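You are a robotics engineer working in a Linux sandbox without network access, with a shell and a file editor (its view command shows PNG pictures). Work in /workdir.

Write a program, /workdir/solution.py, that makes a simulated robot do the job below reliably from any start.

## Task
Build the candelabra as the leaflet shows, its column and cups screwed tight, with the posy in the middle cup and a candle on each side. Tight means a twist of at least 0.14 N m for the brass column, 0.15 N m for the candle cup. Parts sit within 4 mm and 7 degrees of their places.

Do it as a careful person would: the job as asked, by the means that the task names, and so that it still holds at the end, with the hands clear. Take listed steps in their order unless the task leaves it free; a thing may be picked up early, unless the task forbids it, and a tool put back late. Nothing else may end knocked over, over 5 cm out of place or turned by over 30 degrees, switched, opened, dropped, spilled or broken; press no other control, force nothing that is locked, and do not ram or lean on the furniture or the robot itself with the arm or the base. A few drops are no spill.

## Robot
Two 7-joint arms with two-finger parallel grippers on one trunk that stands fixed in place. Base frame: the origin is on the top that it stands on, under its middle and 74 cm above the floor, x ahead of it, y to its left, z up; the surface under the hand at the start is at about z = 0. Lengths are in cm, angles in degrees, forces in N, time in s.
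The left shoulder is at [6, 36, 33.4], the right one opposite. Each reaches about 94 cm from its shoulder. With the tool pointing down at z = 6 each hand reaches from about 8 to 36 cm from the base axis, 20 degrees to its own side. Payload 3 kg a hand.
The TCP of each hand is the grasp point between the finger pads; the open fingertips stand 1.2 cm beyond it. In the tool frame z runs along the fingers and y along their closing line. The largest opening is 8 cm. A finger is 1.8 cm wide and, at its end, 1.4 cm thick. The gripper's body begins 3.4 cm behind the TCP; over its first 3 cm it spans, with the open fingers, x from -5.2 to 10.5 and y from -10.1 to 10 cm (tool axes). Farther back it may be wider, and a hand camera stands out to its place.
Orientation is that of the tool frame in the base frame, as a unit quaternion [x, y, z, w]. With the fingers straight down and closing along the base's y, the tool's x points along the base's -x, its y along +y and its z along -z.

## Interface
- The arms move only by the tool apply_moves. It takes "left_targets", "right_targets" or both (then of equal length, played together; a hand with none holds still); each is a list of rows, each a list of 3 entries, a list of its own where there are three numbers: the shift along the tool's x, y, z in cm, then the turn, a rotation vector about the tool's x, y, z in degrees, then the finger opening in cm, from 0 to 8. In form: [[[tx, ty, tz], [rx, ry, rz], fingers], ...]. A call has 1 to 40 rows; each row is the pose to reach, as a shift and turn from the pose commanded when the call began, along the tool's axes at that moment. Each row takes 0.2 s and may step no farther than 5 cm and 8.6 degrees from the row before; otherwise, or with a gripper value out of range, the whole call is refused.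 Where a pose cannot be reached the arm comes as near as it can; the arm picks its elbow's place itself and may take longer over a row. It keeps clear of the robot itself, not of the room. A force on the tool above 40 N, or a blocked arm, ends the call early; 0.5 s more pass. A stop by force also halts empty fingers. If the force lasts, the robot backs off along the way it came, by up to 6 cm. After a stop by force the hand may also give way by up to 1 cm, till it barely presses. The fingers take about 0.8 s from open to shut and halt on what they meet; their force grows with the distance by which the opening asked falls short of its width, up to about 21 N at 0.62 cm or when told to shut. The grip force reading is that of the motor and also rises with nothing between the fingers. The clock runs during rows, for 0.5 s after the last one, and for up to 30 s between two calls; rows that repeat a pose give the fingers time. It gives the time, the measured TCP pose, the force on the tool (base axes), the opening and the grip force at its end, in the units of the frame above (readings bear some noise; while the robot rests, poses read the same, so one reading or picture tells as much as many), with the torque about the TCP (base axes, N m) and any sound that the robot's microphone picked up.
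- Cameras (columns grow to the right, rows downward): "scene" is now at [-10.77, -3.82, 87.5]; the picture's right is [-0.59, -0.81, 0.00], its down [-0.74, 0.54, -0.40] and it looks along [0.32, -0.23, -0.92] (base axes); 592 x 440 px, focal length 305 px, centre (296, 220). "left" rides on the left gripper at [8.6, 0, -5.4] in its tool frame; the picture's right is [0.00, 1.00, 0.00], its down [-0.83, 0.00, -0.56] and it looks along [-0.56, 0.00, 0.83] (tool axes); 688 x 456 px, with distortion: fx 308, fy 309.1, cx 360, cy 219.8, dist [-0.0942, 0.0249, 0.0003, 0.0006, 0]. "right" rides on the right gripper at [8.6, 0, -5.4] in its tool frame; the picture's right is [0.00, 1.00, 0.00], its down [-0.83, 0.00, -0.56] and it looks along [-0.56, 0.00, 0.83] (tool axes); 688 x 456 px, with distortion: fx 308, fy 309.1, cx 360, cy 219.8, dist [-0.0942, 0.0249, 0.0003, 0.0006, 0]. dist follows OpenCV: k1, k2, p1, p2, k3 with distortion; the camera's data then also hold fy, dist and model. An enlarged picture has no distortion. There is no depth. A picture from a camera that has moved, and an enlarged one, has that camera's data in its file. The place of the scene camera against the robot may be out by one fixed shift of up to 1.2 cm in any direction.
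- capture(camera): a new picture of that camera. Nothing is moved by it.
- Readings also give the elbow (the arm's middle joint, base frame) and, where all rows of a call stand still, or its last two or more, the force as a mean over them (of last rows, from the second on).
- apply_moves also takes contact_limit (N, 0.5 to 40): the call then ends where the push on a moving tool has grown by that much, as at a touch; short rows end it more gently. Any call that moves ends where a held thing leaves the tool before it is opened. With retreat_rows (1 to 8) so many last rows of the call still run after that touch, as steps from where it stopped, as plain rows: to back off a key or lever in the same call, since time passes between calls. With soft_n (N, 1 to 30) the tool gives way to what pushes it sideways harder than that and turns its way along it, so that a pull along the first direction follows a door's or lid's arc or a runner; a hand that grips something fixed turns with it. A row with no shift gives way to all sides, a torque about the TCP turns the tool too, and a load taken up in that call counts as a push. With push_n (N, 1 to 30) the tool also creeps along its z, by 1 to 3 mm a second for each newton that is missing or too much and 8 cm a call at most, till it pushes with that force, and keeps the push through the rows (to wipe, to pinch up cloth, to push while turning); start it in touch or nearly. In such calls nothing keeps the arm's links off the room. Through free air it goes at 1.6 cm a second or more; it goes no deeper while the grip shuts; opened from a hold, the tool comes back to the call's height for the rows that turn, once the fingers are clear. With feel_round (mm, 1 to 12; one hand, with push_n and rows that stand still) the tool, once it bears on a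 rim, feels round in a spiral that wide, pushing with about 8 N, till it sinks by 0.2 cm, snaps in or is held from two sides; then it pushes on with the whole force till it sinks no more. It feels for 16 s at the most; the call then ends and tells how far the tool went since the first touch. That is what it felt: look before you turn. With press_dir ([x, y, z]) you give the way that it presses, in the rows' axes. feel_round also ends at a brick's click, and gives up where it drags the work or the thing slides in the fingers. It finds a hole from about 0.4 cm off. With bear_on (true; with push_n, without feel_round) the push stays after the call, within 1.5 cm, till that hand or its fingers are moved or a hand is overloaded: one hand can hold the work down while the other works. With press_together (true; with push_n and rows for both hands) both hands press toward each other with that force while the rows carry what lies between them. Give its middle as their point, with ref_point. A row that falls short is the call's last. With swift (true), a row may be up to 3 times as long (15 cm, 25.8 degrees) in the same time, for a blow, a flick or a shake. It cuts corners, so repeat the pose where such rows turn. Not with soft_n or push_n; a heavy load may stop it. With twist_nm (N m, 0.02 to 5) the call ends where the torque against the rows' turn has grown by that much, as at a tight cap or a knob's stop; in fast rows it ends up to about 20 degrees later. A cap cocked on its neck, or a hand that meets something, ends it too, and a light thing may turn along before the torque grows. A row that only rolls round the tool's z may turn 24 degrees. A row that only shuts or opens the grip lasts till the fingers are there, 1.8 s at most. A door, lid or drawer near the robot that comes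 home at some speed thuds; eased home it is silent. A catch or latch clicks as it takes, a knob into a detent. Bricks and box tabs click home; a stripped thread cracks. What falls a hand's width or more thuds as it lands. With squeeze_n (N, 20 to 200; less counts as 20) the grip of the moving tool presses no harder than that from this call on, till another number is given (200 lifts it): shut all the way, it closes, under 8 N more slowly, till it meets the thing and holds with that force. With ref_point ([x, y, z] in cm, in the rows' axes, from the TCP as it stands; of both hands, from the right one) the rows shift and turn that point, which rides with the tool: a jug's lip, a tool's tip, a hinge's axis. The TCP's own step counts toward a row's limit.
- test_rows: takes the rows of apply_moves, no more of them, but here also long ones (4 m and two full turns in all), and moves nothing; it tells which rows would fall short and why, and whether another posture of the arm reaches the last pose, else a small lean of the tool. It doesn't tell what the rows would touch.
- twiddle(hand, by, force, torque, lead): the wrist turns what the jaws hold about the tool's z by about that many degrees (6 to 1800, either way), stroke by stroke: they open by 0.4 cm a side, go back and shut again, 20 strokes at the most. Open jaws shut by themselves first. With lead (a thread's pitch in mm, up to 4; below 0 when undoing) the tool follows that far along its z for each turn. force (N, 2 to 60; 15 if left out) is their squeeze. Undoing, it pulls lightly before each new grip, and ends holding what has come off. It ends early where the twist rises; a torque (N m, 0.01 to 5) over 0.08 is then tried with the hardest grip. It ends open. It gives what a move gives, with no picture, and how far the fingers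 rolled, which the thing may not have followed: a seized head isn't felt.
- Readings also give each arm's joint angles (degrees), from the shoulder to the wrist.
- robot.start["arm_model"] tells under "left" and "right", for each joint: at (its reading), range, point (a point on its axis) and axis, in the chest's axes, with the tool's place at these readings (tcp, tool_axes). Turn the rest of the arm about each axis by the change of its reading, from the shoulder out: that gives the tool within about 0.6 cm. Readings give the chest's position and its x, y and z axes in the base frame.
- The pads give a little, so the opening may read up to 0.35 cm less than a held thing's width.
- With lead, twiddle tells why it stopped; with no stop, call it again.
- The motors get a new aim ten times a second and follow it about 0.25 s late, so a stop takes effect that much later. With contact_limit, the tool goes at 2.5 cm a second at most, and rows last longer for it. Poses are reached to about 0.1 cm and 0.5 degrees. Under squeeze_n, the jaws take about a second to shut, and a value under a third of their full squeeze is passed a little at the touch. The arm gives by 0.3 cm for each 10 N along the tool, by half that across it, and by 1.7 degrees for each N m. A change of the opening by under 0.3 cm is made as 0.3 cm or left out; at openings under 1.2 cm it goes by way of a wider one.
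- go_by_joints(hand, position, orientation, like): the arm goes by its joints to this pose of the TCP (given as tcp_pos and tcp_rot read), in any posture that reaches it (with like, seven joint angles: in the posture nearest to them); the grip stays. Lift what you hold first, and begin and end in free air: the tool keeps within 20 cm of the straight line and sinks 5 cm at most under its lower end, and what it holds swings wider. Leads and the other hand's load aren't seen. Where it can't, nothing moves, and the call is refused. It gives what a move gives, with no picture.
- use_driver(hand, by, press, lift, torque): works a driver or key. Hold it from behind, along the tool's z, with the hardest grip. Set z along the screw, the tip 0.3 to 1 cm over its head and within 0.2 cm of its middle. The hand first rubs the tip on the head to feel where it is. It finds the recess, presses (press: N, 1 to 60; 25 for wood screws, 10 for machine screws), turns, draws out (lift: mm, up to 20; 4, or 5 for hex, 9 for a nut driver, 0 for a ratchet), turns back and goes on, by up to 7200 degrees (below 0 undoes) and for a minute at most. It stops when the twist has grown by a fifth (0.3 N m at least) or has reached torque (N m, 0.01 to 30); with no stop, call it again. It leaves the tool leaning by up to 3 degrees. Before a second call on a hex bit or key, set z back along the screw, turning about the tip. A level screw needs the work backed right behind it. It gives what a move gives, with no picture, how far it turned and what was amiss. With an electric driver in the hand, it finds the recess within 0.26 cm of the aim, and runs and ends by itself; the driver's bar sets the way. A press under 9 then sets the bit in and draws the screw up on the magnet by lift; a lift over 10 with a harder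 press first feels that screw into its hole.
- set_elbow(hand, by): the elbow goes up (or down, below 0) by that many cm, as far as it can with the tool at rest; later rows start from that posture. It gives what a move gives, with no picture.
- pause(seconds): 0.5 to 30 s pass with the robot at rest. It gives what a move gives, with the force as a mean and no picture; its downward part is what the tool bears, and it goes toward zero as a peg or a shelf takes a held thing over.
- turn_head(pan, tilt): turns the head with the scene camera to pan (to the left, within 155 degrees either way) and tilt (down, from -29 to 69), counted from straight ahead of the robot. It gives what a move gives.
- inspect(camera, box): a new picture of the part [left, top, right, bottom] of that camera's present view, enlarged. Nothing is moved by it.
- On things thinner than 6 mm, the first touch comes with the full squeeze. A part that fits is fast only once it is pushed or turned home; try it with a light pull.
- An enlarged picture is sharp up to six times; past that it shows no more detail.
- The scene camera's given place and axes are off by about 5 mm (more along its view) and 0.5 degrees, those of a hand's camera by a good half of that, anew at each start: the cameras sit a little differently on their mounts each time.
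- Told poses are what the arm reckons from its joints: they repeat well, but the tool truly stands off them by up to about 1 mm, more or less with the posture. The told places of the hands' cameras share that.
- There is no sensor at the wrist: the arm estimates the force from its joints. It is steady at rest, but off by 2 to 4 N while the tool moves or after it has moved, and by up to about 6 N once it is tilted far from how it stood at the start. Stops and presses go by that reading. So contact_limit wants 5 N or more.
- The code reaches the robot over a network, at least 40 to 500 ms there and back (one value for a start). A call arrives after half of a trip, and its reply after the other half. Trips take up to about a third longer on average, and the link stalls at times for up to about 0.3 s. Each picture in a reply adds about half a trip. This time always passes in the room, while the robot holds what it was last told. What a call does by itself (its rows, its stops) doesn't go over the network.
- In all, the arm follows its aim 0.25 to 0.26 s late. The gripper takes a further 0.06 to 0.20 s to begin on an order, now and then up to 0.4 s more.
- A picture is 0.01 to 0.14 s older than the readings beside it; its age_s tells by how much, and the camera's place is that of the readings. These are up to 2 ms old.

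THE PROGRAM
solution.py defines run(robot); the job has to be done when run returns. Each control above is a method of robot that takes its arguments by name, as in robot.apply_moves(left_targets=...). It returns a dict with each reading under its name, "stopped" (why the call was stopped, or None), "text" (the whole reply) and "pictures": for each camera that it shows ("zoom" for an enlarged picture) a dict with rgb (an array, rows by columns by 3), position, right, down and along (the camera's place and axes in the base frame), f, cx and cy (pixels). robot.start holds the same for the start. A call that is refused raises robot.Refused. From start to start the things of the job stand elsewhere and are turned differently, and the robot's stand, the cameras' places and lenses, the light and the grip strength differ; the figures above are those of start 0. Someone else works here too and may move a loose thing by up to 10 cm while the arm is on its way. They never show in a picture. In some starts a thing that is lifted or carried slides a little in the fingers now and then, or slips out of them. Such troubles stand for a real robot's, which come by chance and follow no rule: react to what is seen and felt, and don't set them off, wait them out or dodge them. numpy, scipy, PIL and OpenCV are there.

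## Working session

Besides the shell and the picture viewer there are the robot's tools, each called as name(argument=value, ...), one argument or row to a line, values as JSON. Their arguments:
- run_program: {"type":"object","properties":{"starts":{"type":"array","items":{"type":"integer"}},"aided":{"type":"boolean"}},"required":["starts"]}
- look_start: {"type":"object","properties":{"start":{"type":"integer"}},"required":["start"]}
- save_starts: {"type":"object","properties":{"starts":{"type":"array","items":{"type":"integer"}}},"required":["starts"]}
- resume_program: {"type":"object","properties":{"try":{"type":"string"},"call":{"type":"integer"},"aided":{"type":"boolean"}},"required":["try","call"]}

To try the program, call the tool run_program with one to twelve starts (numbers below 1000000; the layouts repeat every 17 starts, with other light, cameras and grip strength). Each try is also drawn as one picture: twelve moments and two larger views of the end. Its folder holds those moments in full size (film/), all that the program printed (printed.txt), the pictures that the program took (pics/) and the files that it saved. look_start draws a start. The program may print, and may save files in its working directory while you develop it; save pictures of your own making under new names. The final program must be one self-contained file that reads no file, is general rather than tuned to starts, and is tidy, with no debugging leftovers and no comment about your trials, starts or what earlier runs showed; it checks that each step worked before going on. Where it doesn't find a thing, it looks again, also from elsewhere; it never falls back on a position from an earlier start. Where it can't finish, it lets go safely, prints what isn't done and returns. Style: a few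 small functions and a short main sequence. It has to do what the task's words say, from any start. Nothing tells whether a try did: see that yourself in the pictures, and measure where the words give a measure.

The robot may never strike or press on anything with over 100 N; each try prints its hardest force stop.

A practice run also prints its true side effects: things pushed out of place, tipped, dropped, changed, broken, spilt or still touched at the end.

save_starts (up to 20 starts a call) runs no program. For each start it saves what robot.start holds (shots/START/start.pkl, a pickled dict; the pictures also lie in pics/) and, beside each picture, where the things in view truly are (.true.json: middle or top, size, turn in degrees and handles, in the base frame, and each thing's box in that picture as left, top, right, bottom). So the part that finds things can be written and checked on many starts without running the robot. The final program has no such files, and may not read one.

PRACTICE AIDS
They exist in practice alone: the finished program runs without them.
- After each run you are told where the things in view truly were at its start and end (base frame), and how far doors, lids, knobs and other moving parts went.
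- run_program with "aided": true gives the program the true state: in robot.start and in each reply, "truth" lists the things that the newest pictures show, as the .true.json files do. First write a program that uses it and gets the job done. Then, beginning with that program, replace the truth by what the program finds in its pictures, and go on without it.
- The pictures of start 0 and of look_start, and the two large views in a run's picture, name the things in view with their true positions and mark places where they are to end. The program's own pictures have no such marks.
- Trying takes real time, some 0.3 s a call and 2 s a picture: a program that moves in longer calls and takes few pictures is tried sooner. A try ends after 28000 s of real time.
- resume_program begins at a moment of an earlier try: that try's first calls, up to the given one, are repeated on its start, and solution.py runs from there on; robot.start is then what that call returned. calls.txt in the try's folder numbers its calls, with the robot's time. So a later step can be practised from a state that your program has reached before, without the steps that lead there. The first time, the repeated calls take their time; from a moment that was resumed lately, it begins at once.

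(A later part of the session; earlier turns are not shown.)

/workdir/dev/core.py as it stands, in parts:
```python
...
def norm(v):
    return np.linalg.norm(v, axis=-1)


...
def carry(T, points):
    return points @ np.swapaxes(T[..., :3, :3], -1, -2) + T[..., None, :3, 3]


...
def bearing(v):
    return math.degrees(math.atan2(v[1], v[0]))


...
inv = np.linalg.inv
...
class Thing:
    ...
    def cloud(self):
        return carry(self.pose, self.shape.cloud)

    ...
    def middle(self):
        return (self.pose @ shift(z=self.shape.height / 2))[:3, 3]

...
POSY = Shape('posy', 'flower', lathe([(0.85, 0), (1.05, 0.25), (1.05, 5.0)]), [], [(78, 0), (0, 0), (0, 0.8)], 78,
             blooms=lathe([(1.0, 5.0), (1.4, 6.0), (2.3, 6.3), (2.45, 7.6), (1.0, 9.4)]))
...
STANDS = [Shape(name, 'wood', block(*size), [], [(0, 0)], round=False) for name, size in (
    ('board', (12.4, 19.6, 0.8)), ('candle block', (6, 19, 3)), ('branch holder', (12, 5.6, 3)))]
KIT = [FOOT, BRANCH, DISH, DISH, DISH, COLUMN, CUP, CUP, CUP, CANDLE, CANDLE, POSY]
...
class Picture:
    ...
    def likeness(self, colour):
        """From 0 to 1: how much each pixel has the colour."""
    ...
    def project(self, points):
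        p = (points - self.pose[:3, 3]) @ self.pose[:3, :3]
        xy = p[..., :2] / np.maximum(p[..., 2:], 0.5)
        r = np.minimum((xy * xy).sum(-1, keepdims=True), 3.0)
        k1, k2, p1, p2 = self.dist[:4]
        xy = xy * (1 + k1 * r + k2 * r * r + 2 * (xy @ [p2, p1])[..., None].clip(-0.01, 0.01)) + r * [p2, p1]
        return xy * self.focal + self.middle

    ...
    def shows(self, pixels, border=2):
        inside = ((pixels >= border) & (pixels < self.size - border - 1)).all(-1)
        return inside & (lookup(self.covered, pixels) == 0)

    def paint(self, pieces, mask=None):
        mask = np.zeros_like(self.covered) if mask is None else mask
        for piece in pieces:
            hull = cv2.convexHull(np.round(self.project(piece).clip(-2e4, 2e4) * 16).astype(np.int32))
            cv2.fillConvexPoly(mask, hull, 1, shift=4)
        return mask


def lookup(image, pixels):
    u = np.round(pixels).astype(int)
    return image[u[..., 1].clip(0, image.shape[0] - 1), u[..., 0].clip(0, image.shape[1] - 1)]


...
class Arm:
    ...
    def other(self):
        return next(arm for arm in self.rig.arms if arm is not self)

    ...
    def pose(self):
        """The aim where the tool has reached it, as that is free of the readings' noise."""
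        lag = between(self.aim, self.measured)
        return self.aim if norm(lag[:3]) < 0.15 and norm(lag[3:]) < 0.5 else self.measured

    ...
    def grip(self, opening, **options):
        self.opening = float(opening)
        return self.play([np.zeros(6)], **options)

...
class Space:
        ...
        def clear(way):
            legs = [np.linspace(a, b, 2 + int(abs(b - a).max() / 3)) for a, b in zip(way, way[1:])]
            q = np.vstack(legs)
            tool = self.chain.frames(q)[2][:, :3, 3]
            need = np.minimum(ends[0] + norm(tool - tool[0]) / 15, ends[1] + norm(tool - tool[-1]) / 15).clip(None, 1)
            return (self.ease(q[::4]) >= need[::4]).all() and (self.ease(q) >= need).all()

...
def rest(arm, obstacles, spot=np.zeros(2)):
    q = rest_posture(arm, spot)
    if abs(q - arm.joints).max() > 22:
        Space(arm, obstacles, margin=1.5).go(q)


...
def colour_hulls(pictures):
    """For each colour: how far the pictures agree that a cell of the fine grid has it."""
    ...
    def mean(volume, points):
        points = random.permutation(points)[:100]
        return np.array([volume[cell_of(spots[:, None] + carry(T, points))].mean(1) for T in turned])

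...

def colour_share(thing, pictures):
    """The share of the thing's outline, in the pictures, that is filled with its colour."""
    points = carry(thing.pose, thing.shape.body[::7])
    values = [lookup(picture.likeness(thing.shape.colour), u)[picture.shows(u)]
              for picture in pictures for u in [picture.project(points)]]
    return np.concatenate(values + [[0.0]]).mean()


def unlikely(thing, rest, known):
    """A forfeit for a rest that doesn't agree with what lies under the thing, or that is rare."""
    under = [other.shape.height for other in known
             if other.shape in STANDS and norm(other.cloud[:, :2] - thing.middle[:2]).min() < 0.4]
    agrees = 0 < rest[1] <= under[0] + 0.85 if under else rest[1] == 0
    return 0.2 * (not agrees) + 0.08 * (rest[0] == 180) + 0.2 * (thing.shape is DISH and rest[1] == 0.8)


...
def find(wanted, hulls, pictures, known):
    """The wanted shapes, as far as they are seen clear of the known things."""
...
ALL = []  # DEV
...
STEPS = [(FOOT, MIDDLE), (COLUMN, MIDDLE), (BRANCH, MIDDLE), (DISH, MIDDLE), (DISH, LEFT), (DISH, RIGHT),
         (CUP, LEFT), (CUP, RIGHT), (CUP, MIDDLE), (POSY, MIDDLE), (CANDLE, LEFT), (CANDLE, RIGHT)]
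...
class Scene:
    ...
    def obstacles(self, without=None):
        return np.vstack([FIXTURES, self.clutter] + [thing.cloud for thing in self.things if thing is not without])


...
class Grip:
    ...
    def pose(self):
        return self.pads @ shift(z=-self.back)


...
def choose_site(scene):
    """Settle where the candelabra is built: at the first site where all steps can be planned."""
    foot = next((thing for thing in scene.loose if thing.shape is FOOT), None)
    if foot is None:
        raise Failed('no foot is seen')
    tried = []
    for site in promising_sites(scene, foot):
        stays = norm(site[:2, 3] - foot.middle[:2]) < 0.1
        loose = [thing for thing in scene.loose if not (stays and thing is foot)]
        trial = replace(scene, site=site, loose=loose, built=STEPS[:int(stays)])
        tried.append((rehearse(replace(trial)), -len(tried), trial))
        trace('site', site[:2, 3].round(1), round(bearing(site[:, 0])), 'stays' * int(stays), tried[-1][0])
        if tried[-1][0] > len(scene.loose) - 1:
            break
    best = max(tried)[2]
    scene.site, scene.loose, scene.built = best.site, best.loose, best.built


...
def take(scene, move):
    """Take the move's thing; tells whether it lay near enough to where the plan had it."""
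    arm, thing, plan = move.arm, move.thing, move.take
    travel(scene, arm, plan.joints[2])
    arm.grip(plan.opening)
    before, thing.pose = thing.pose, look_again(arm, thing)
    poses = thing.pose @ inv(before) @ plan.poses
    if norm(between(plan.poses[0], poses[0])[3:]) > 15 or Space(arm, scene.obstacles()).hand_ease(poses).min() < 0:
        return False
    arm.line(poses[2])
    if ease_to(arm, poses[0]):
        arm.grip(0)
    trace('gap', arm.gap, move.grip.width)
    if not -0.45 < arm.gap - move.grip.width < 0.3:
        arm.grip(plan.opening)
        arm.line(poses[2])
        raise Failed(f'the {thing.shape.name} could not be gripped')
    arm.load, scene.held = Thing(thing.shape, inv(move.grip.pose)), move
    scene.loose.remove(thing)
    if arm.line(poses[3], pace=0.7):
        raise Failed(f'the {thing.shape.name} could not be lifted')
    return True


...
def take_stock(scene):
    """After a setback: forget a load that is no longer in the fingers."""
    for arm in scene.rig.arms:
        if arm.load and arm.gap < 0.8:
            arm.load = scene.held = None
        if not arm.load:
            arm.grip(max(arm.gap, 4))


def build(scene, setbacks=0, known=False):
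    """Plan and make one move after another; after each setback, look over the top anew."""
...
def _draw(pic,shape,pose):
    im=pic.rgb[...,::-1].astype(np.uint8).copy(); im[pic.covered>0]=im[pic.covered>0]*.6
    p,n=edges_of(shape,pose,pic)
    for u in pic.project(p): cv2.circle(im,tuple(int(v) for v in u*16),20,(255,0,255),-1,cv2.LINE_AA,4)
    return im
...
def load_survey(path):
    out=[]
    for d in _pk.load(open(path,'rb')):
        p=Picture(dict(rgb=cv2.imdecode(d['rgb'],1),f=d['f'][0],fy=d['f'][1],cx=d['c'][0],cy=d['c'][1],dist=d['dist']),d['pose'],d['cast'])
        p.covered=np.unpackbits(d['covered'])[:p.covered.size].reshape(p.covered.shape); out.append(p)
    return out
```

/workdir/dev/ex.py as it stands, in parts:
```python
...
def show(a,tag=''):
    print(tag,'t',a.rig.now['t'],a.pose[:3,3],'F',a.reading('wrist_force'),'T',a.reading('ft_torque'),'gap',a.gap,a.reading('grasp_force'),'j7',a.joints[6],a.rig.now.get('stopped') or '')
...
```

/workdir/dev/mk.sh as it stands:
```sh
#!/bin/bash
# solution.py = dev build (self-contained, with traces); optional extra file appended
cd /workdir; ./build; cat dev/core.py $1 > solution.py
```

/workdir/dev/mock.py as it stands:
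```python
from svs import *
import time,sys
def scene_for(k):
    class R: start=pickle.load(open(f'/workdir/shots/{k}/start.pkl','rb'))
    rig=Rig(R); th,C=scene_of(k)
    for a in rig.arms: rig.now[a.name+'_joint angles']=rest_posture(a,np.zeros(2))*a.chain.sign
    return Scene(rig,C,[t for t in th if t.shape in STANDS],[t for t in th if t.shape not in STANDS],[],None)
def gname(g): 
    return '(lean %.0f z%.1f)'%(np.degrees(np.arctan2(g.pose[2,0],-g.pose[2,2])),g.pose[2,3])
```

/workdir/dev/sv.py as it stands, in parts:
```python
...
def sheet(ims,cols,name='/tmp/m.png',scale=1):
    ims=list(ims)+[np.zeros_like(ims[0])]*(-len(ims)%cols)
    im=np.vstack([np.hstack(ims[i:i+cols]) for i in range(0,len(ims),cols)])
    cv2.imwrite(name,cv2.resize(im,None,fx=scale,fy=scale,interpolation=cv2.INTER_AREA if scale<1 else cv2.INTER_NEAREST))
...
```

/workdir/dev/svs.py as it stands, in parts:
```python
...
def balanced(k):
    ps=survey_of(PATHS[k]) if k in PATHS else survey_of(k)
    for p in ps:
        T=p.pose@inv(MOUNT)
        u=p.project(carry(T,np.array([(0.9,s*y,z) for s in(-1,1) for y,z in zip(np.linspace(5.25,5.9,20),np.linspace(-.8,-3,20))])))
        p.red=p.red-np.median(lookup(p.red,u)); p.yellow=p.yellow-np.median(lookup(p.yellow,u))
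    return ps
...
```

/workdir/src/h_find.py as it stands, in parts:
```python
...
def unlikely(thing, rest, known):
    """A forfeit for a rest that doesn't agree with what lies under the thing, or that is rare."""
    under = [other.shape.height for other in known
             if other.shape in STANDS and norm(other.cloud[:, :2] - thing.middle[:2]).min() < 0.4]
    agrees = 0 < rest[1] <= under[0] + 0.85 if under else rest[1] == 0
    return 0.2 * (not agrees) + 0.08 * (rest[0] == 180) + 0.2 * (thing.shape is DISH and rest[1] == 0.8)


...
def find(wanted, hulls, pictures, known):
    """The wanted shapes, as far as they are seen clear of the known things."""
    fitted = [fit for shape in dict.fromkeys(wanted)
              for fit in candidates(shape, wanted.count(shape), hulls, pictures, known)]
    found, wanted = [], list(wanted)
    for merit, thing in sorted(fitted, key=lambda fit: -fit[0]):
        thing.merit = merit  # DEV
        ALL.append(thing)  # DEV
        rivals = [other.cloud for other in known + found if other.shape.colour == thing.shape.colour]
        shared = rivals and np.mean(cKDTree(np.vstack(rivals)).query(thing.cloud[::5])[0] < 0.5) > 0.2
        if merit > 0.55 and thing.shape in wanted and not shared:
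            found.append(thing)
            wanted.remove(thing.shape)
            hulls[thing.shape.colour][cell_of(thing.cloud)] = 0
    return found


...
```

View /tmp/m.png

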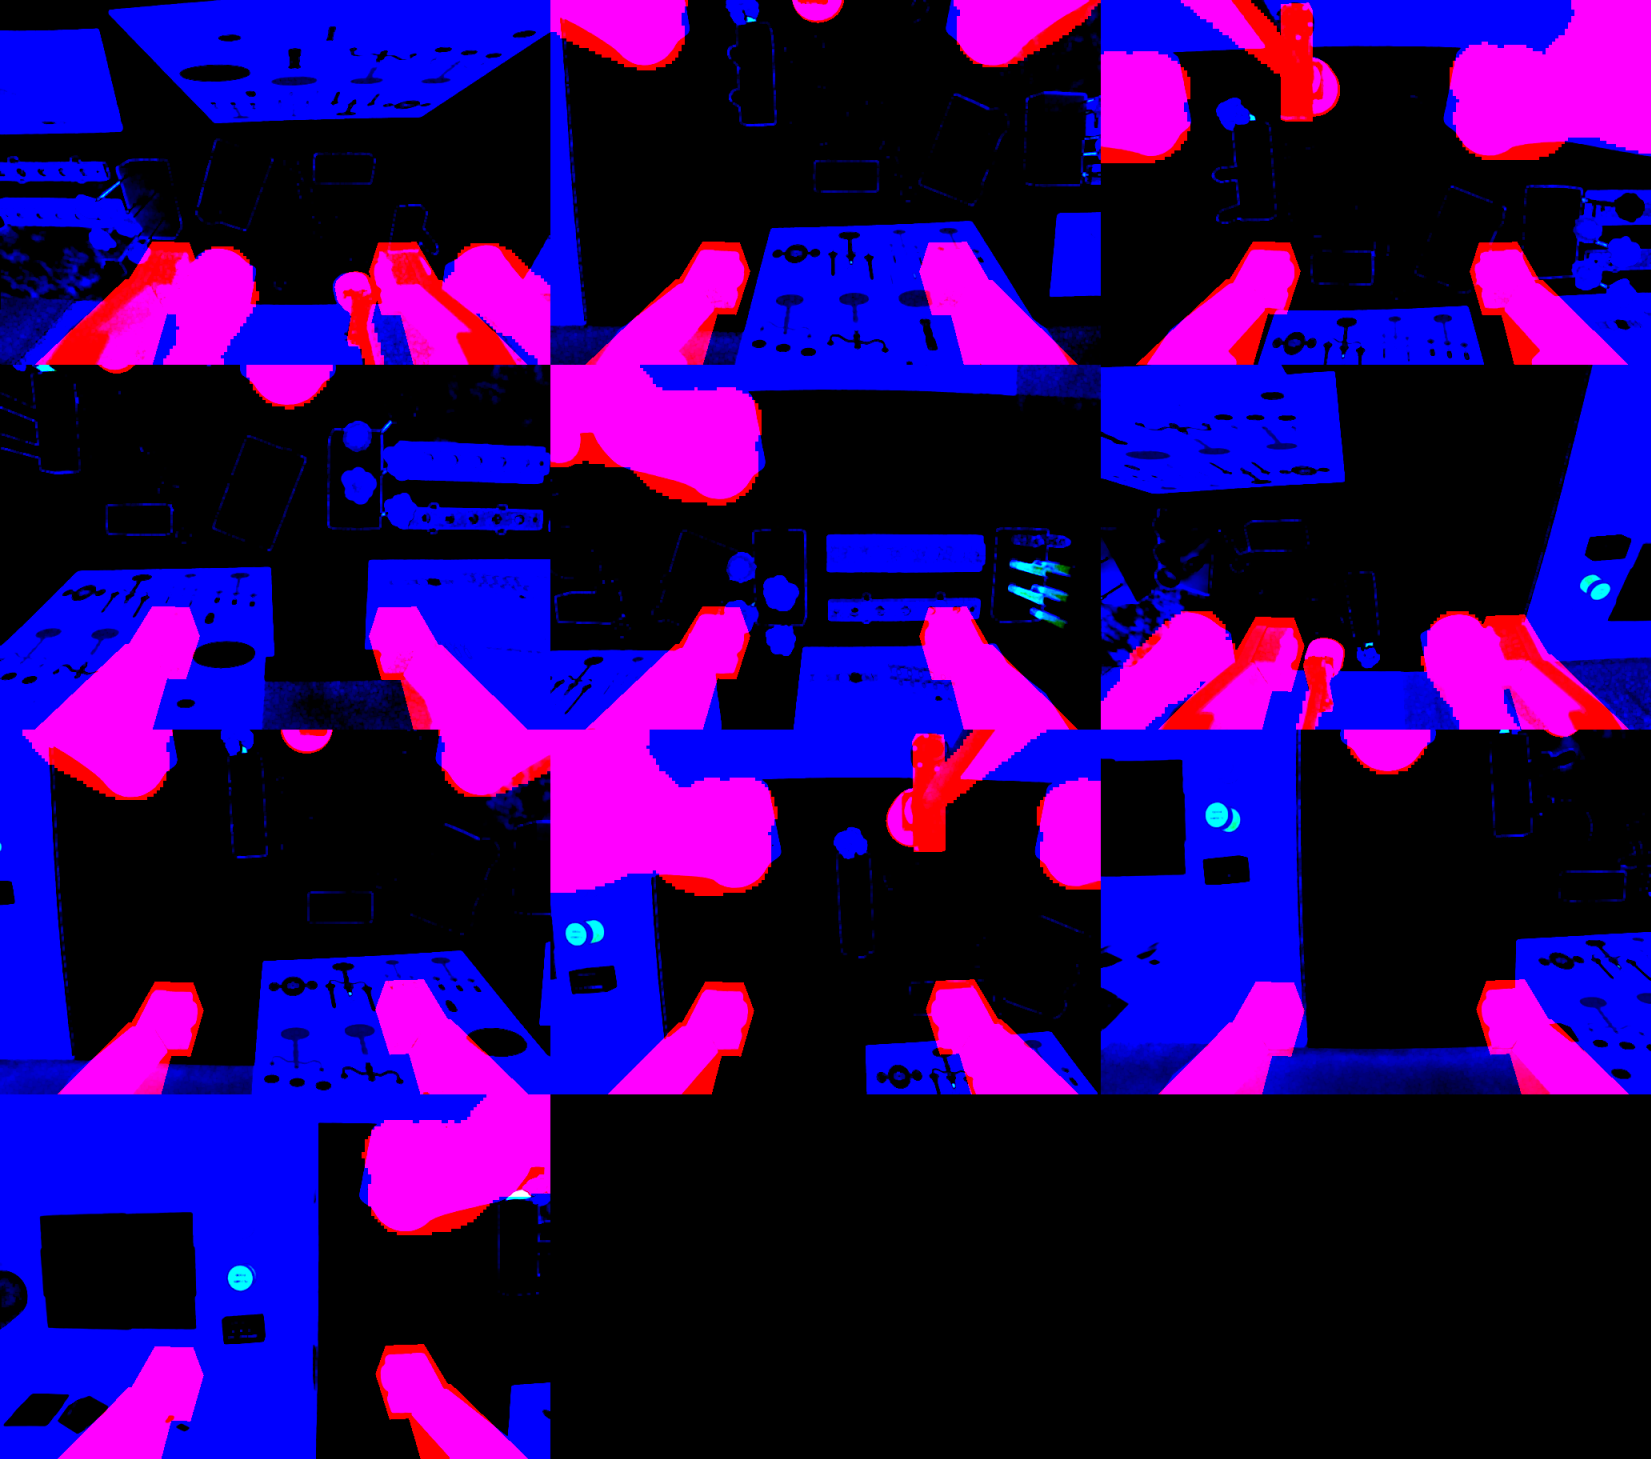

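```bash
cd /workdir && python3 - <<'E'
p='src/h_find.py'; s=open(p).read()
old=s[s.index("def colour_share"):s.index("def unlikely")]
new='''def colour_share(thing, pictures):
    """The share of the thing's outline that has its colour. Of the posy, some of the tape has to show."""
    points, values = carry(thing.pose, thing.shape.body[::7]), [[0.0]]
    colour, weight = ('tape', 2.5) if thing.shape is POSY else (thing.shape.colour, 1.0)
    for picture in pictures:
        u, blooms = picture.project(points), picture.paint([carry(thing.pose, piece) for piece in thing.shape.blooms])
        values.append(lookup(picture.likeness(colour), u)[picture.shows(u) & (lookup(blooms, u) == 0)])
    return min(weight * np.concatenate(values).mean(), 1.0)


'''
s=s.replace(old,new); open(p,'w').write(s)

p='src/k_work.py'; s=open(p).read()
s=s.replace("if not -0.45 < arm.gap - move.grip.width < 0.3:","if not -0.8 < arm.gap - move.grip.width < 0.5:")
open(p,'w').write(s)

p='src/z_main.py'; s=open(p).read()
s=s.replace('''            arm.grip(max(arm.gap, 4))
''','''            arm.grip(max(arm.gap, 4))
    for arm in sorted(scene.rig.arms, key=lambda arm: arm.aim[2, 3]):
        rest(arm, scene.obstacles())
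''')
open(p,'w').write(s)

p='src/j_grips.py'; s=open(p).read()
s=s.replace("        if tried[-1][0] > len(scene.loose) - 1:\n","        if tried[-1][0] == len(STEPS) or sum(count > 0 for count, *_ in tried) > 2:\n")
open(p,'w').write(s)
E
./build; cat dev/dtest.py; cat > /tmp/h.py <<'E'
from mock import *
import core
for k in sys.argv[1:]:
    pics=load_survey(k) if '/' in k else balanced(int(k))
    h=colour_hulls(pics); st=find(STANDS,h,pics,[]); ALL.clear(); f=find([POSY],h,pics,st)
    print(k,[(t.middle.round(1).tolist(),round(t.tilt),round(t.merit,2)) for t in ALL[:3]],flush=True)
E
(./py /tmp/h.py 0 1 2 3 4 5 6 8 9 > /tmp/h0.txt &) ; ./py /tmp/h.py dev/sv7b.pkl 7 10 11 12 13 14 15 16; sleep 15; cat /tmp/h0.txt
```

```text
from svs import *
import time,sys
NM=dict(NAMES,**{'parts board':STANDS[0],'candle holder block':STANDS[1],'branch holder':STANDS[2]})
for k in map(int,sys.argv[1:]):
    ps=balanced(k); T=truth_of(k); t=time.time(); H=colour_hulls(ps); known=[]
    line=[]
    ALL.clear(); known=find(STANDS,H,ps,[])
    for s in STANDS+list(dict.fromkeys(KIT)):
        if s not in STANDS: known+=find([s]*KIT.count(s),H,ps,known)
        F=[t for t in known if t.shape is s]; AL=[t for t in ALL if t.shape is s]
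        tr=[t for t in T if NM.get(t['name']) is s]
        def err(f):
            if not tr: return 0,0
            o=min(tr,key=lambda t:norm(f.middle-t['centre'])); return norm((f.middle-o['centre'])[:2 if s in STANDS else 3]),abs(angle(f.pose[:3,2],UP)-o['tilt'])
        good=lambda f:err(f)[0]<.6 and err(f)[1]<15
        far=[f.merit for f in AL if err(f)[0]>2]; near=[f.merit for f in AL if err(f)[0]<2 and not good(f)]
        line.append(f"{s.name} "+','.join(f"{f.merit:.2f}"+('' if good(f) else '!!')+f"/{err(f)[0]:.2f}" for f in F)+(' MISSING' if len(F)<max(1,KIT.count(s)) else '')+f" [{max(near,default=0):.2f} {max(far,default=0):.2f}]")
    print(k,'%.0fs'%(time.time()-t),' '.join(line))
    C=clutter_in(ps,known); pickle.dump(([(t.shape.name,t.pose) for t in known],C),open(f'/workdir/dev/scene{k}.pkl','wb'))
dev/sv7b.pkl [([5.9, -12.6, 5.5], 0, np.float64(0.55)), ([6.0, -12.5, 4.7], 0, np.float64(0.49)), ([48.2, -4.7, 1.9], 78, np.float64(0.31))]
7 [([5.9, -13.1, 4.7], 0, np.float64(0.53)), ([48.3, -4.8, 1.9], 78, np.float64(0.31)), ([26.2, 62.5, 1.9], 78, np.float64(0.27))]
10 [([9.0, 4.6, 1.9], 78, np.float64(1.24)), ([46.8, -7.1, 1.9], 78, np.float64(0.34)), ([13.4, 6.0, 1.9], 78, np.float64(0.32))]
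11 [([11.8, -16.7, 1.9], 78, np.float64(1.24)), ([46.8, -8.0, 1.9], 78, np.float64(0.36)), ([12.8, -12.0, 1.9], 78, np.float64(0.31))]
12 [([21.6, -36.0, 1.9], 78, np.float64(1.18)), ([49.1, -29.5, 1.9], 78, np.float64(0.34)), ([50.4, -34.4, 1.9], 78, np.float64(0.3))]
13 [([6.0, -17.4, 1.9], 78, np.float64(1.14)), ([45.9, -14.5, 1.9], 78, np.float64(0.29)), ([45.9, -17.8, 1.9], 78, np.float64(0.28))]
14 [([22.3, -4.5, 1.9], 78, np.float64(1.31)), ([47.4, -4.0, 1.9], 78, np.float64(0.32)), ([17.5, -4.4, 1.9], 78, np.float64(0.31))]
15 [([7.8, -21.5, 1.9], 78, np.float64(1.22)), ([45.1, -10.3, 1.9], 78, np.float64(0.33)), ([26.3, 62.5, 1.9], 78, np.float64(0.3))]
16 [([8.8, -12.7, 1.9], 78, np.float64(1.2)), ([48.9, -5.7, 1.9], 78, np.float64(0.34)), ([35.9, 68.8, 1.9], 78, np.float64(0.29))]
0 [([20.5, -57.9, 1.9], 78, np.float64(1.02)), ([42.2, -48.0, 1.9], 78, np.float64(0.31)), ([42.3, -44.0, 1.9], 78, np.float64(0.28))]
1 [([12.3, -56.5, 1.9], 78, np.float64(1.25)), ([10.9, -58.1, 4.7], 0, np.float64(0.71)), ([14.4, -55.3, 1.9], 78, np.float64(0.44))]
2 [([8.8, -18.2, 1.9], 78, np.float64(1.11)), ([48.4, -16.7, 1.9], 78, np.float64(0.33)), ([11.6, -15.1, 1.9], 78, np.float64(0.31))]
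3 [([3.9, -19.7, 1.9], 78, np.float64(1.21)), ([42.0, -11.9, 1.9], 78, np.float64(0.34)), ([42.5, -8.1, 1.9], 78, np.float64(0.31))]
4 [([7.2, -50.3, 1.9], 78, np.float64(1.22)), ([45.2, -42.3, 1.9], 78, np.float64(0.31)), ([12.1, -50.6, 1.9], 78, np.float64(0.27))]
5 [([14.6, 7.8, 2.0], 78, np.float64(1.25)), ([16.8, 8.1, 1.9], 78, np.float64(0.54)), ([45.7, -13.5, 1.9], 78, np.float64(0.31))]
6 [([18.3, -12.0, 1.9], 78, np.float64(1.08)), ([47.4, -12.8, 1.9], 78, np.float64(0.33)), ([26.3, 62.4, 1.9], 78, np.float64(0.31))]
8 [([9.2, -21.2, 1.9], 78, np.float64(0.99)), ([48.9, -18.5, 1.9], 78, np.float64(0.33)), ([51.2, 18.3, 1.9], 78, np.float64(0.29))]
9 [([26.0, -29.4, 1.9], 78, np.float64(1.24)), ([48.3, -4.7, 1.9], 78, np.float64(0.34)), ([26.3, 62.4, 1.9], 78, np.float64(0.3))]
```

```bash
cd /workdir && sed -i 's/if merit > 0.55 and thing.shape in wanted/if merit > (0.42 if thing.shape is POSY else 0.55) and thing.shape in wanted/' src/h_find.py && ./build && cat > /tmp/h.py <<'E'
from mock import *
pics=load_survey('dev/sv7b.pkl')
h=colour_hulls(pics); ALL.clear(); st=find(STANDS,h,pics,[])
print([(t.shape.name,t.middle,bearing(t.pose[:,0]),round(t.merit,2)) for t in ALL])
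im=[]
for p in (pics[2],pics[7]):
    from core import _draw
    im.append(_draw(p,st[[t.shape.name for t in st].index('candle block')].shape,st[[t.shape.name for t in st].index('candle block')].pose))
sheet(im,2)
E
./py /tmp/h.py
```

```text
[('branch holder', array([36.13,  6.11,  1.48]), 89.76790474850631, np.float64(1.06)), ('candle block', array([ 16.42, -11.67,   1.54]), 92.43170776619964, np.float64(0.88)), ('board', array([30.89, 30.06,  0.31]), 68.88185160466385, np.float64(0.86)), ('branch holder', array([ 19.99, -11.74,   1.52]), 2.3833647690822226, np.float64(0.67)), ('branch holder', array([ 12.7 , -12.05,   1.51]), -178.14940928983884, np.float64(0.64)), ('candle block', array([36.05,  6.73,  1.5 ]), 0.38170549628620865, np.float64(0.61)), ('board', array([29.34, 50.22,  0.27]), 89.78949854844659, np.float64(0.6)), ('candle block', array([36.04,  9.07,  1.5 ]), 0.30224940048810817, np.float64(0.6)), ('branch holder', array([35.03, 48.65,  1.5 ]), 88.67815061873254, np.float64(0.57)), ('candle block', array([36.06,  4.49,  1.5 ]), 0.0034956332794293414, np.float64(0.56)), ('board', array([27.12, 31.52,  0.29]), 68.76590638098986, np.float64(0.47)), ('board', array([ 16.25, -11.52,   0.26]), 64.87988357297958, np.float64(0.37))]
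```

View /tmp/m.png

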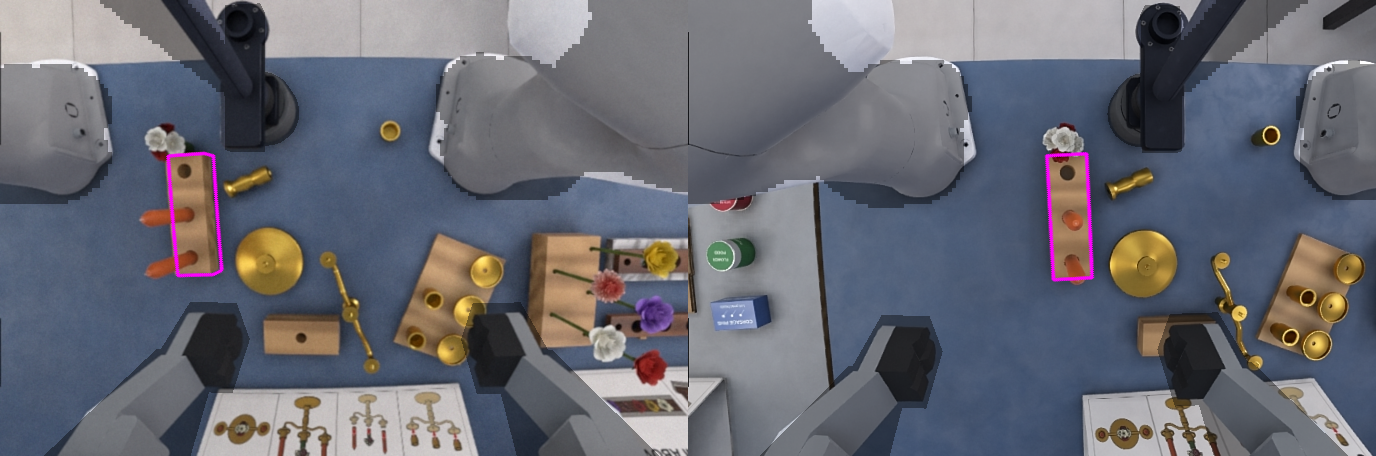

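```bash
cd /workdir && python3 - <<'E'
p='src/h_find.py'; s=open(p).read()
s=s.replace('''    under = [other.shape.height for other in known
             if other.shape in STANDS and norm(other.cloud[:, :2] - thing.middle[:2]).min() < 0.4]
''','''    under = [other.shape.height for other in known if other.shape in STANDS
             and (abs(carry(inv(other.pose), thing.middle[None])) < other.shape.cloud.max(0))[0, :2].all()]
''')
open(p,'w').write(s)
E
dev/mk.sh
```

```text
(no output)
```

run_program(
  starts=[7,12,2],
  aided=true,
)

```text
start 7: the program crashed; ended at 337 s after 186 calls; force stops 0; side effects: none; picture: runs/031_start7/film.png
truly, at the start (base frame, cm): candelabra foot middle [24.3, 0.5, 1.7], turned 170.0 degrees; candelabra branch middle [31.0, 14.0, 3.5], turned -159.0 degrees; drip dish middle [25.5, 35.7, 2.2], turned 69.0 degrees; drip dish middle [32.1, 33.2, 2.2], turned 69.0 degrees; drip dish middle [38.6, 30.7, 2.2], turned 69.0 degrees; short dinner candle middle [16.5, -11.7, 7.1], turned 93.0 degrees; short dinner candle middle [23.3, -11.4, 7.1], turned 93.0 degrees; taped posy middle [5.8, -12.8, 4.7], turned -106.0 degrees; brass column middle [11.3, -2.3, 1.4], turned 112.0 degrees; candle cup middle [3.9, 19.9, 1.7], turned 119.0 degrees; candle cup middle [29.6, 26.8, 2.5], turned 69.0 degrees; candle cup middle [36.2, 24.3, 2.5], turned 69.0 degrees; candelabra leaflet middle [56.2, 12.0, 13.3], turned -88.0 degrees; red ranunculus middle [35.4, 52.0, 8.7], turned 90.0 degrees; white rose middle [31.8, 46.0, 8.9], turned 90.0 degrees; purple rose middle [28.3, 52.0, 8.9], turned 90.0 degrees
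truly, at the end (base frame, cm): candelabra foot middle [24.3, 0.5, 1.7], turned 170.0 degrees; candelabra branch middle [20.0, -44.8, 4.2], turned 39.0 degrees; drip dish middle [25.5, 35.7, 2.2], turned 69.0 degrees; drip dish middle [32.1, 33.2, 2.2], turned 69.0 degrees; drip dish middle [38.6, 30.7, 2.2], turned 69.0 degrees; short dinner candle middle [16.5, -11.7, 7.1], turned 93.0 degrees; short dinner candle middle [23.3, -11.4, 7.1], turned 93.0 degrees; taped posy middle [5.8, -12.8, 4.7], turned -106.0 degrees; brass column middle [24.3, 0.5, 6.5], turned 94.0 degrees; candle cup middle [3.9, 19.9, 1.7], turned 119.0 degrees; candle cup middle [29.6, 26.8, 2.5], turned 69.0 degrees; candle cup middle [36.2, 24.3, 2.5], turned 69.0 degrees; yellow ranunculus middle [21.4, 52.0, 8.6], turned 90.0 degrees; purple rose middle [28.3, 52.0, 8.9], turned 90.0 degrees; pink dahlia middle [24.9, 46.0, 8.6], turned 90.0 degrees; candle holder block middle [16.5, -11.7, 1.5], turned -87.0 degrees
truly, parts that move: brown carton left wall turns from 90 (shut) to 0 (open) degrees: 2 at the start, 2 to 2 on the way, 2 at the end
ed [ 0.21 -0.06  0.02] 0.0deg q 0.50 x 0.00 err [ 0.03 -0.28 -0.38]
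[  309]   load branch [20.36  0.61 14.74] moved [-0.02 -0.03  0.  ] 1.0deg q 0.86 x 2.33 err [-0.04  0.01 -0.06]
[  315]   lowered 2.27 [-0.8  1.6 -3.1] stopped in row 9 (right hand): the force on the tool changed by as much as was asked; the commanded pose now lies on the row's line, as far along as the tool got
[  318]   support column [24.07  0.35  6.11] moved [-0.27  0.13  0.01] 0.0deg q 0.53 x 0.00 err [-0.23 -0.15 -0.39]
[  318]   load branch [24.38  0.65 14.73] moved [ 0.02  0.04 -0.  ] 1.1deg q 0.87 x 2.33 err [-0.12  0.05 -0.07]
[  327]   lowered 0.37 [ 0.2  2.4 -3.1] stopped in row 27 (right hand): the force on the tool changed by as much as was asked; the commanded pose now lies on the row's line, as far along as the tool got
Setback: the branch does not go into its place
[  335]   refused [ -56.   21.   98.  123.  -24.   97. -106.] [-64. -12.  63. 117. -10. 103. -69.] [ 45.4 -40.   37.9]
      >> apply_moves heard: thud
Traceback (most recent call last):
  File "solution.py", line 1596, in build
    carry_out(scene, next_move(scene))
    ~~~~~~~~~^^^^^^^^^^^^^^^^^^^^^^^^^
  File "solution.py", line 1560, in carry_out
    (fit if move.step else put_down)(scene, move)
    ~~~~~~~~~~~~~~~~~~~~~~~~~~~~~~~~^^^^^^^^^^^^^
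  File "solution.py", line 1544, in fit
    raise Failed(f'the {shape.name} does not go into its place')
<run_path>.Failed: the branch does not go into its place

During handling of the above exception, another exception occurred:

Traceback (most recent call last):
  File "solution.py", line 1610, in run
    build(scene)
    ~~~~~^^^^^^^
  File "solution.py", line 1602, in build
    take_stock(scene)
    ~~~~~~~~~~^^^^^^^
  File "solution.py", line 1582, in take_stock
    rest(arm, scene.obstacles())
    ~~~~^^^^^^^^^^^^^^^^^^^^^^^^
  File "solution.py", line 860, in rest
    Space(arm, obstacles, margin=1.5).go(q)
    ~~~~~~~~~~~~~~~~~~~~~~~~~~~~~~~~~~~~^^^
  File "solution.py", line 827, in go
    self.hop(q)
    ~~~~~~~~^^^
  File "solution.py", line 822, in hop
    raise Failed(f'stopped on the way: {stop}')
<run_path>.Failed: stopped on the way: stopped in row 6 (right hand): the held thing left the tool; the commanded pose is now the measured one

start 12: the program ran to its end; ended at 1173 s after 750 calls; force stops 0; side effects: cb posy is still touched; picture: runs/031_start12/film.png
truly, at the start (base frame, cm): candelabra foot middle [22.2, -3.1, 1.7], turned 96.0 degrees; candelabra branch middle [41.0, -11.8, 3.5], turned -82.0 degrees; drip dish middle [23.8, 26.4, 2.2], turned 94.0 degrees; drip dish middle [30.8, 26.8, 2.2], turned 94.0 degrees; drip dish middle [37.8, 27.2, 2.2], turned 94.0 degrees; short dinner candle middle [19.9, -19.1, 7.1], turned 79.0 degrees; short dinner candle middle [26.6, -20.5, 7.1], turned 79.0 degrees; taped posy middle [21.4, -36.0, 1.9], turned -89.0 degrees; brass column middle [11.5, 10.8, 1.4], turned 176.0 degrees; candle cup middle [24.3, 19.6, 2.5], turned 94.0 degrees; candle cup middle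 [28.4, 8.0, 1.7], turned -180.0 degrees; candle cup middle [38.2, 20.5, 2.5], turned 94.0 degrees; candelabra leaflet middle [57.3, -12.7, 13.3], turned -88.0 degrees; white rose middle [31.8, 36.0, 8.9], turned 90.0 degrees; red ranunculus middle [35.4, 42.0, 8.7], turned 90.0 degrees; purple rose middle [28.3, 42.0, 8.9], turned 90.0 degrees
truly, at the end (base frame, cm): candelabra foot middle [22.1, -3.1, 1.7], turned 95.0 degrees; candelabra branch middle [22.1, -3.1, 11.2], turned -30.0 degrees; drip dish middle [22.1, -3.0, 14.3], turned -162.0 degrees; drip dish middle [14.5, 1.3, 14.3], turned -147.0 degrees; drip dish middle [29.7, -7.4, 14.3], turned -77.0 degrees; short dinner candle middle [19.9, -19.1, 7.1], turned 79.0 degrees; short dinner candle middle [26.6, -20.5, 7.1], turned 79.0 degrees; taped posy middle [5.1, 68.4, 44.6], turned -147.0 degrees; brass column middle [22.1, -3.1, 6.3], turned -174.0 degrees; candle cup middle [14.5, 1.4, 16.0], turned 41.0 degrees; candle cup middle [29.7, -7.5, 15.7], turned -70.0 degrees; candle cup middle [22.1, -3.1, 16.1], turned -141.0 degrees; yellow ranunculus middle [21.4, 42.0, 8.6], turned 90.0 degrees
 0.12]
[  970]   lowered 0.42 [ 0.8  4.  -1. ] stopped in row 27 (left hand): the force on the tool changed by as much as was asked; the commanded pose now lies on the row's line, as far along as the tool got
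[  972]   support cup [22.07 -3.19 15.55] moved [-0.07 -0.09  0.  ] 0.0deg q 0.46 x 0.00 err [-0.03 -0.09 -0.55]
[  972]   load posy [22.21 -3.07 23.84] moved [-0.   -0.    0.02] 0.0deg q 0.45 x 1.98 err [-0.09  0.03  0.14]
[  980]   lowered 0.43 [-0.1  4.7 -1.9] stopped in row 27 (left hand): the force on the tool changed by as much as was asked; the commanded pose now lies on the row's line, as far along as the tool got
Setback: the posy does not go into its place
[ 1041]   survey 1040.9 [('candle', 26.5, -20.4, 6.8, 0), ('candle', 19.8, -19.1, 6.8, 0)]
[ 1041] MOVE posy [ 21.3 -35.9   1.9] left lean -95 z3.9 -> 0.0 cost 9.4 cpu 144
[ 1063]   support cup [22.01 -3.19 15.56] moved [-0.1   0.    0.01] 0.0deg q 0.49 x 0.00 err [-0.09 -0.09 -0.54]
[ 1063]   load posy [22.08 -3.25 23.86] moved [-0.01 -0.01  0.02] 0.1deg q 0.17 x 1.96 err [-0.22 -0.15  0.06]
[ 1066]   lowered 2.63 [-0.6  4.5 -1.6] stopped in row 5 (left hand): the force on the tool changed by as much as was asked; the commanded pose now lies on the row's line, as far along as the tool got
[ 1070]   support cup [21.96 -3.25 15.55] moved [-0.05 -0.06  0.  ] 0.0deg q 0.54 x 0.00 err [-0.14 -0.15 -0.55]
[ 1070]   load posy [22.02 -3.35 23.86] moved [-0.07 -0.11  0.02] 0.7deg q 0.44 x 1.96 err [-0.28 -0.35  0.06]
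[ 1077]   lowered 0.45 [ 0.7  4.8 -1.7] stopped in row 26 (left hand): the force on the tool changed by as much as was asked; the commanded pose now lies on the row's line, as far along as the tool got
[ 1080]   support cup [21.99 -3.56 15.56] moved [ 0.04 -0.31  0.01] 0.0deg q 0.43 x 0.00 err [-0.11 -0.46 -0.54]
[ 1080]   load posy [22.02 -3.36 23.89] moved [-0.01 -0.01  0.03] 0.1deg q 0.37 x 1.96 err [-0.18 -0.26  0.19]
[ 1083]   lowered 2.72 [ 0.1  4.6 -2.4] stopped in row 4 (left hand): the force on the tool changed by as much as was asked; the commanded pose now lies on the row's line, as far along as the tool got
Setback: the posy does not go into its place
[ 1142]   survey 1141.5 [('candle', 19.9, -19.4, 6.8, 0), ('candle', 26.6, -20.9, 6.8, 0)]
[ 1142] MOVE posy [ 21.3 -35.9   1.9] left lean -95 z3.9 -> 0.0 cost 9.3 cpu 155
[ 1164]   support cup [21.93 -3.44 15.55] moved [-0.16 -0.14  0.  ] 0.0deg q 0.29 x 0.00 err [-0.17 -0.34 -0.55]
Setback: the cup is not where it was seen

start 2: the program ran to its end; ended at 407 s after 196 calls; force stops 1, the hardest at 40 N; side effects: none; picture: runs/031_start2/film.png
truly, at the start (base frame, cm): candelabra foot middle [14.8, -1.5, 1.7], turned 132.0 degrees; candelabra branch middle [28.6, 2.4, 3.5], turned -92.0 degrees; drip dish middle [25.2, 24.1, 2.2], turned 94.0 degrees; drip dish middle [32.2, 24.6, 2.2], turned 94.0 degrees; drip dish middle [39.2, 25.1, 2.2], turned 94.0 degrees; short dinner candle middle [25.5, -26.5, 7.1], turned 118.0 degrees; short dinner candle middle [31.5, -23.2, 7.1], turned 118.0 degrees; taped posy middle [9.2, -17.9, 1.9], turned 113.0 degrees; brass column middle [3.5, 15.3, 1.4], turned -117.0 degrees; candle cup middle [13.9, 19.4, 1.7], turned -148.0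 degrees; candle cup middle [16.6, 11.8, 1.7], turned -122.0 degrees; candle cup middle [40.8, 16.4, 2.5], turned -98.0 degrees; candelabra leaflet middle [56.2, 0.5, 13.3], turned -87.0 degrees; white rose middle [31.8, 41.0, 8.9], turned 90.0 degrees; red ranunculus middle [35.3, 47.0, 8.7], turned 90.0 degrees; pink dahlia middle [24.8, 41.0, 8.6], turned 90.0 degrees
truly, at the end (base frame, cm): candelabra foot middle [35.5, -12.1, 1.7], turned 115.0 degrees; candelabra branch middle [28.6, 2.4, 3.5], turned -92.0 degrees; drip dish middle [25.2, 24.1, 2.2], turned 94.0 degrees; drip dish middle [32.2, 24.6, 2.2], turned 94.0 degrees; drip dish middle [39.2, 25.1, 2.2], turned 94.0 degrees; short dinner candle middle [25.5, -26.5, 7.1], turned 118.0 degrees; short dinner candle middle [31.5, -23.2, 7.1], turned 118.0 degrees; taped posy middle [9.2, -17.9, 1.9], turned 113.0 degrees; brass column middle [2.1, 16.0, 1.4], turned 156.0 degrees; candle cup middle [13.9, 19.4, 1.7], turned -148.0 degrees; candle cup middle [16.6, 11.8, 1.7], turned -122.0 degrees; candle cup middle [40.8, 16.4, 2.5], turned -98.0 degrees; yellow ranunculus middle [21.3, 47.0, 8.6], turned 90.0 degrees; purple rose middle [28.3, 47.0, 8.9], turned 90.0 degrees; pink dahlia middle [24.8, 41.0, 8.6], turned 90.0 degrees
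1 ] 0.4deg q 0.87 x 0.00 err [-0.01  0.12  0.1 ]
[  129]   height 0.1
[  129] MOVE column [ 3.3 15.4  1.4] left lean 110 z5.9 -> ('station', array([ 45.3, -33. ,   1.8])) cost 5.1 cpu 83
[  151]   refused [ 36.  -2. -68. 154. 118.  28.  39.] [ 12.  16. -81. 171. 157.   5.  75.] [ 3.1 14.9  7.2]
      >> apply_moves left hand out of reach, approached as far as the arm can: row 16 (row 16: the arm would meet the robot's body; short by 1.9 cm and 5.0 degrees)
[  157]   look column [ 3.57 15.32  1.41] moved [ 0.24 -0.05 -0.02] 1.4deg q 0.90 x 0.84 err [0.07 0.02 0.01]
      >> apply_moves left hand out of reach, approached as far as the arm can: row 1 (row 1: the arm would meet the robot's body; short by 2.5 cm and 7.0 degrees)
[  161]   gap 3.81 2.6
      >> apply_moves left hand out of reach, approached as far as the arm can: row 1 (row 1: the arm would meet the robot's body; short by 1.8 cm and 4.0 degrees)
Setback: the column could not be gripped
[  222]   survey 222.5 [('branch', 28.5, 2.2, 3.6, 0), ('dish', 32.1, 24.4, 2.1, 0), ('dish', 25.1, 23.9, 2.1, 0), ('dish', 39.2, 24.9, 2.2, 0), ('column', 2.1, 15.7, 1.4, 92), ('cup', 16.5, 11.6, 1.7, 0), ('cup', 13.9, 19.2, 1.7, 0), ('cup', 40.7, 16.1, 2.5, 0), ('candle', 25.4, -26.5, 6.8, 0), ('candle', 31.4, -23.3, 6.8, 0), ('posy', 8.9, -18.3, 1.9, 78)]
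[  222] MOVE column [ 2.1 15.7  1.4] right lean 90 z2.8 -> ('station', array([ 42.3, -33. ,   2.1])) cost 3.2 cpu 110
Setback: no clear way for the arm
[  298]   survey 298.1 [('branch', 28.5, 2.3, 3.5, 0), ('dish', 32.1, 24.5, 2.1, 0), ('dish', 39.1, 25.0, 2.2, 0), ('dish', 25.1, 24.0, 2.1, 0), ('column', 2.0, 15.9, 1.4, 92), ('cup', 13.8, 19.3, 1.7, 0), ('cup', 40.8, 16.2, 2.5, 0), ('cup', 16.5, 11.7, 1.7, 0), ('candle', 25.4, -26.5, 6.8, 0), ('candle', 31.4, -23.2, 6.8, 0), ('posy', 9.0, -18.2, 1.9, 78)]
[  298] MOVE column [ 2.  15.9  1.4] right lean 90 z2.8 -> ('station', array([ 42.3, -33. ,   2.1])) cost 2.9 cpu 138
Setback: no clear way for the arm
[  377]   survey 377.2 [('branch', 28.5, 2.2, 3.6, 0), ('dish', 39.1, 24.9, 2.2, 0), ('dish', 32.1, 24.4, 2.1, 0), ('dish', 25.0, 23.9, 2.2, 0), ('column', 1.9, 15.9, 1.4, 92), ('cup', 16.5, 11.6, 1.7, 0), ('cup', 40.7, 16.2, 2.5, 0), ('cup', 13.8, 19.2, 1.7, 0), ('candle', 25.3, -26.7, 6.8, 0), ('candle', 31.3, -23.6, 6.8, 0), ('posy', 8.8, -18.2, 1.9, 78)]
[  377] MOVE column [ 1.9 15.9  1.4] right lean 90 z2.8 -> ('station', array([ 42.3, -33. ,   2.1])) cost 3.0 cpu 165
Setback: no clear way for the arm
```

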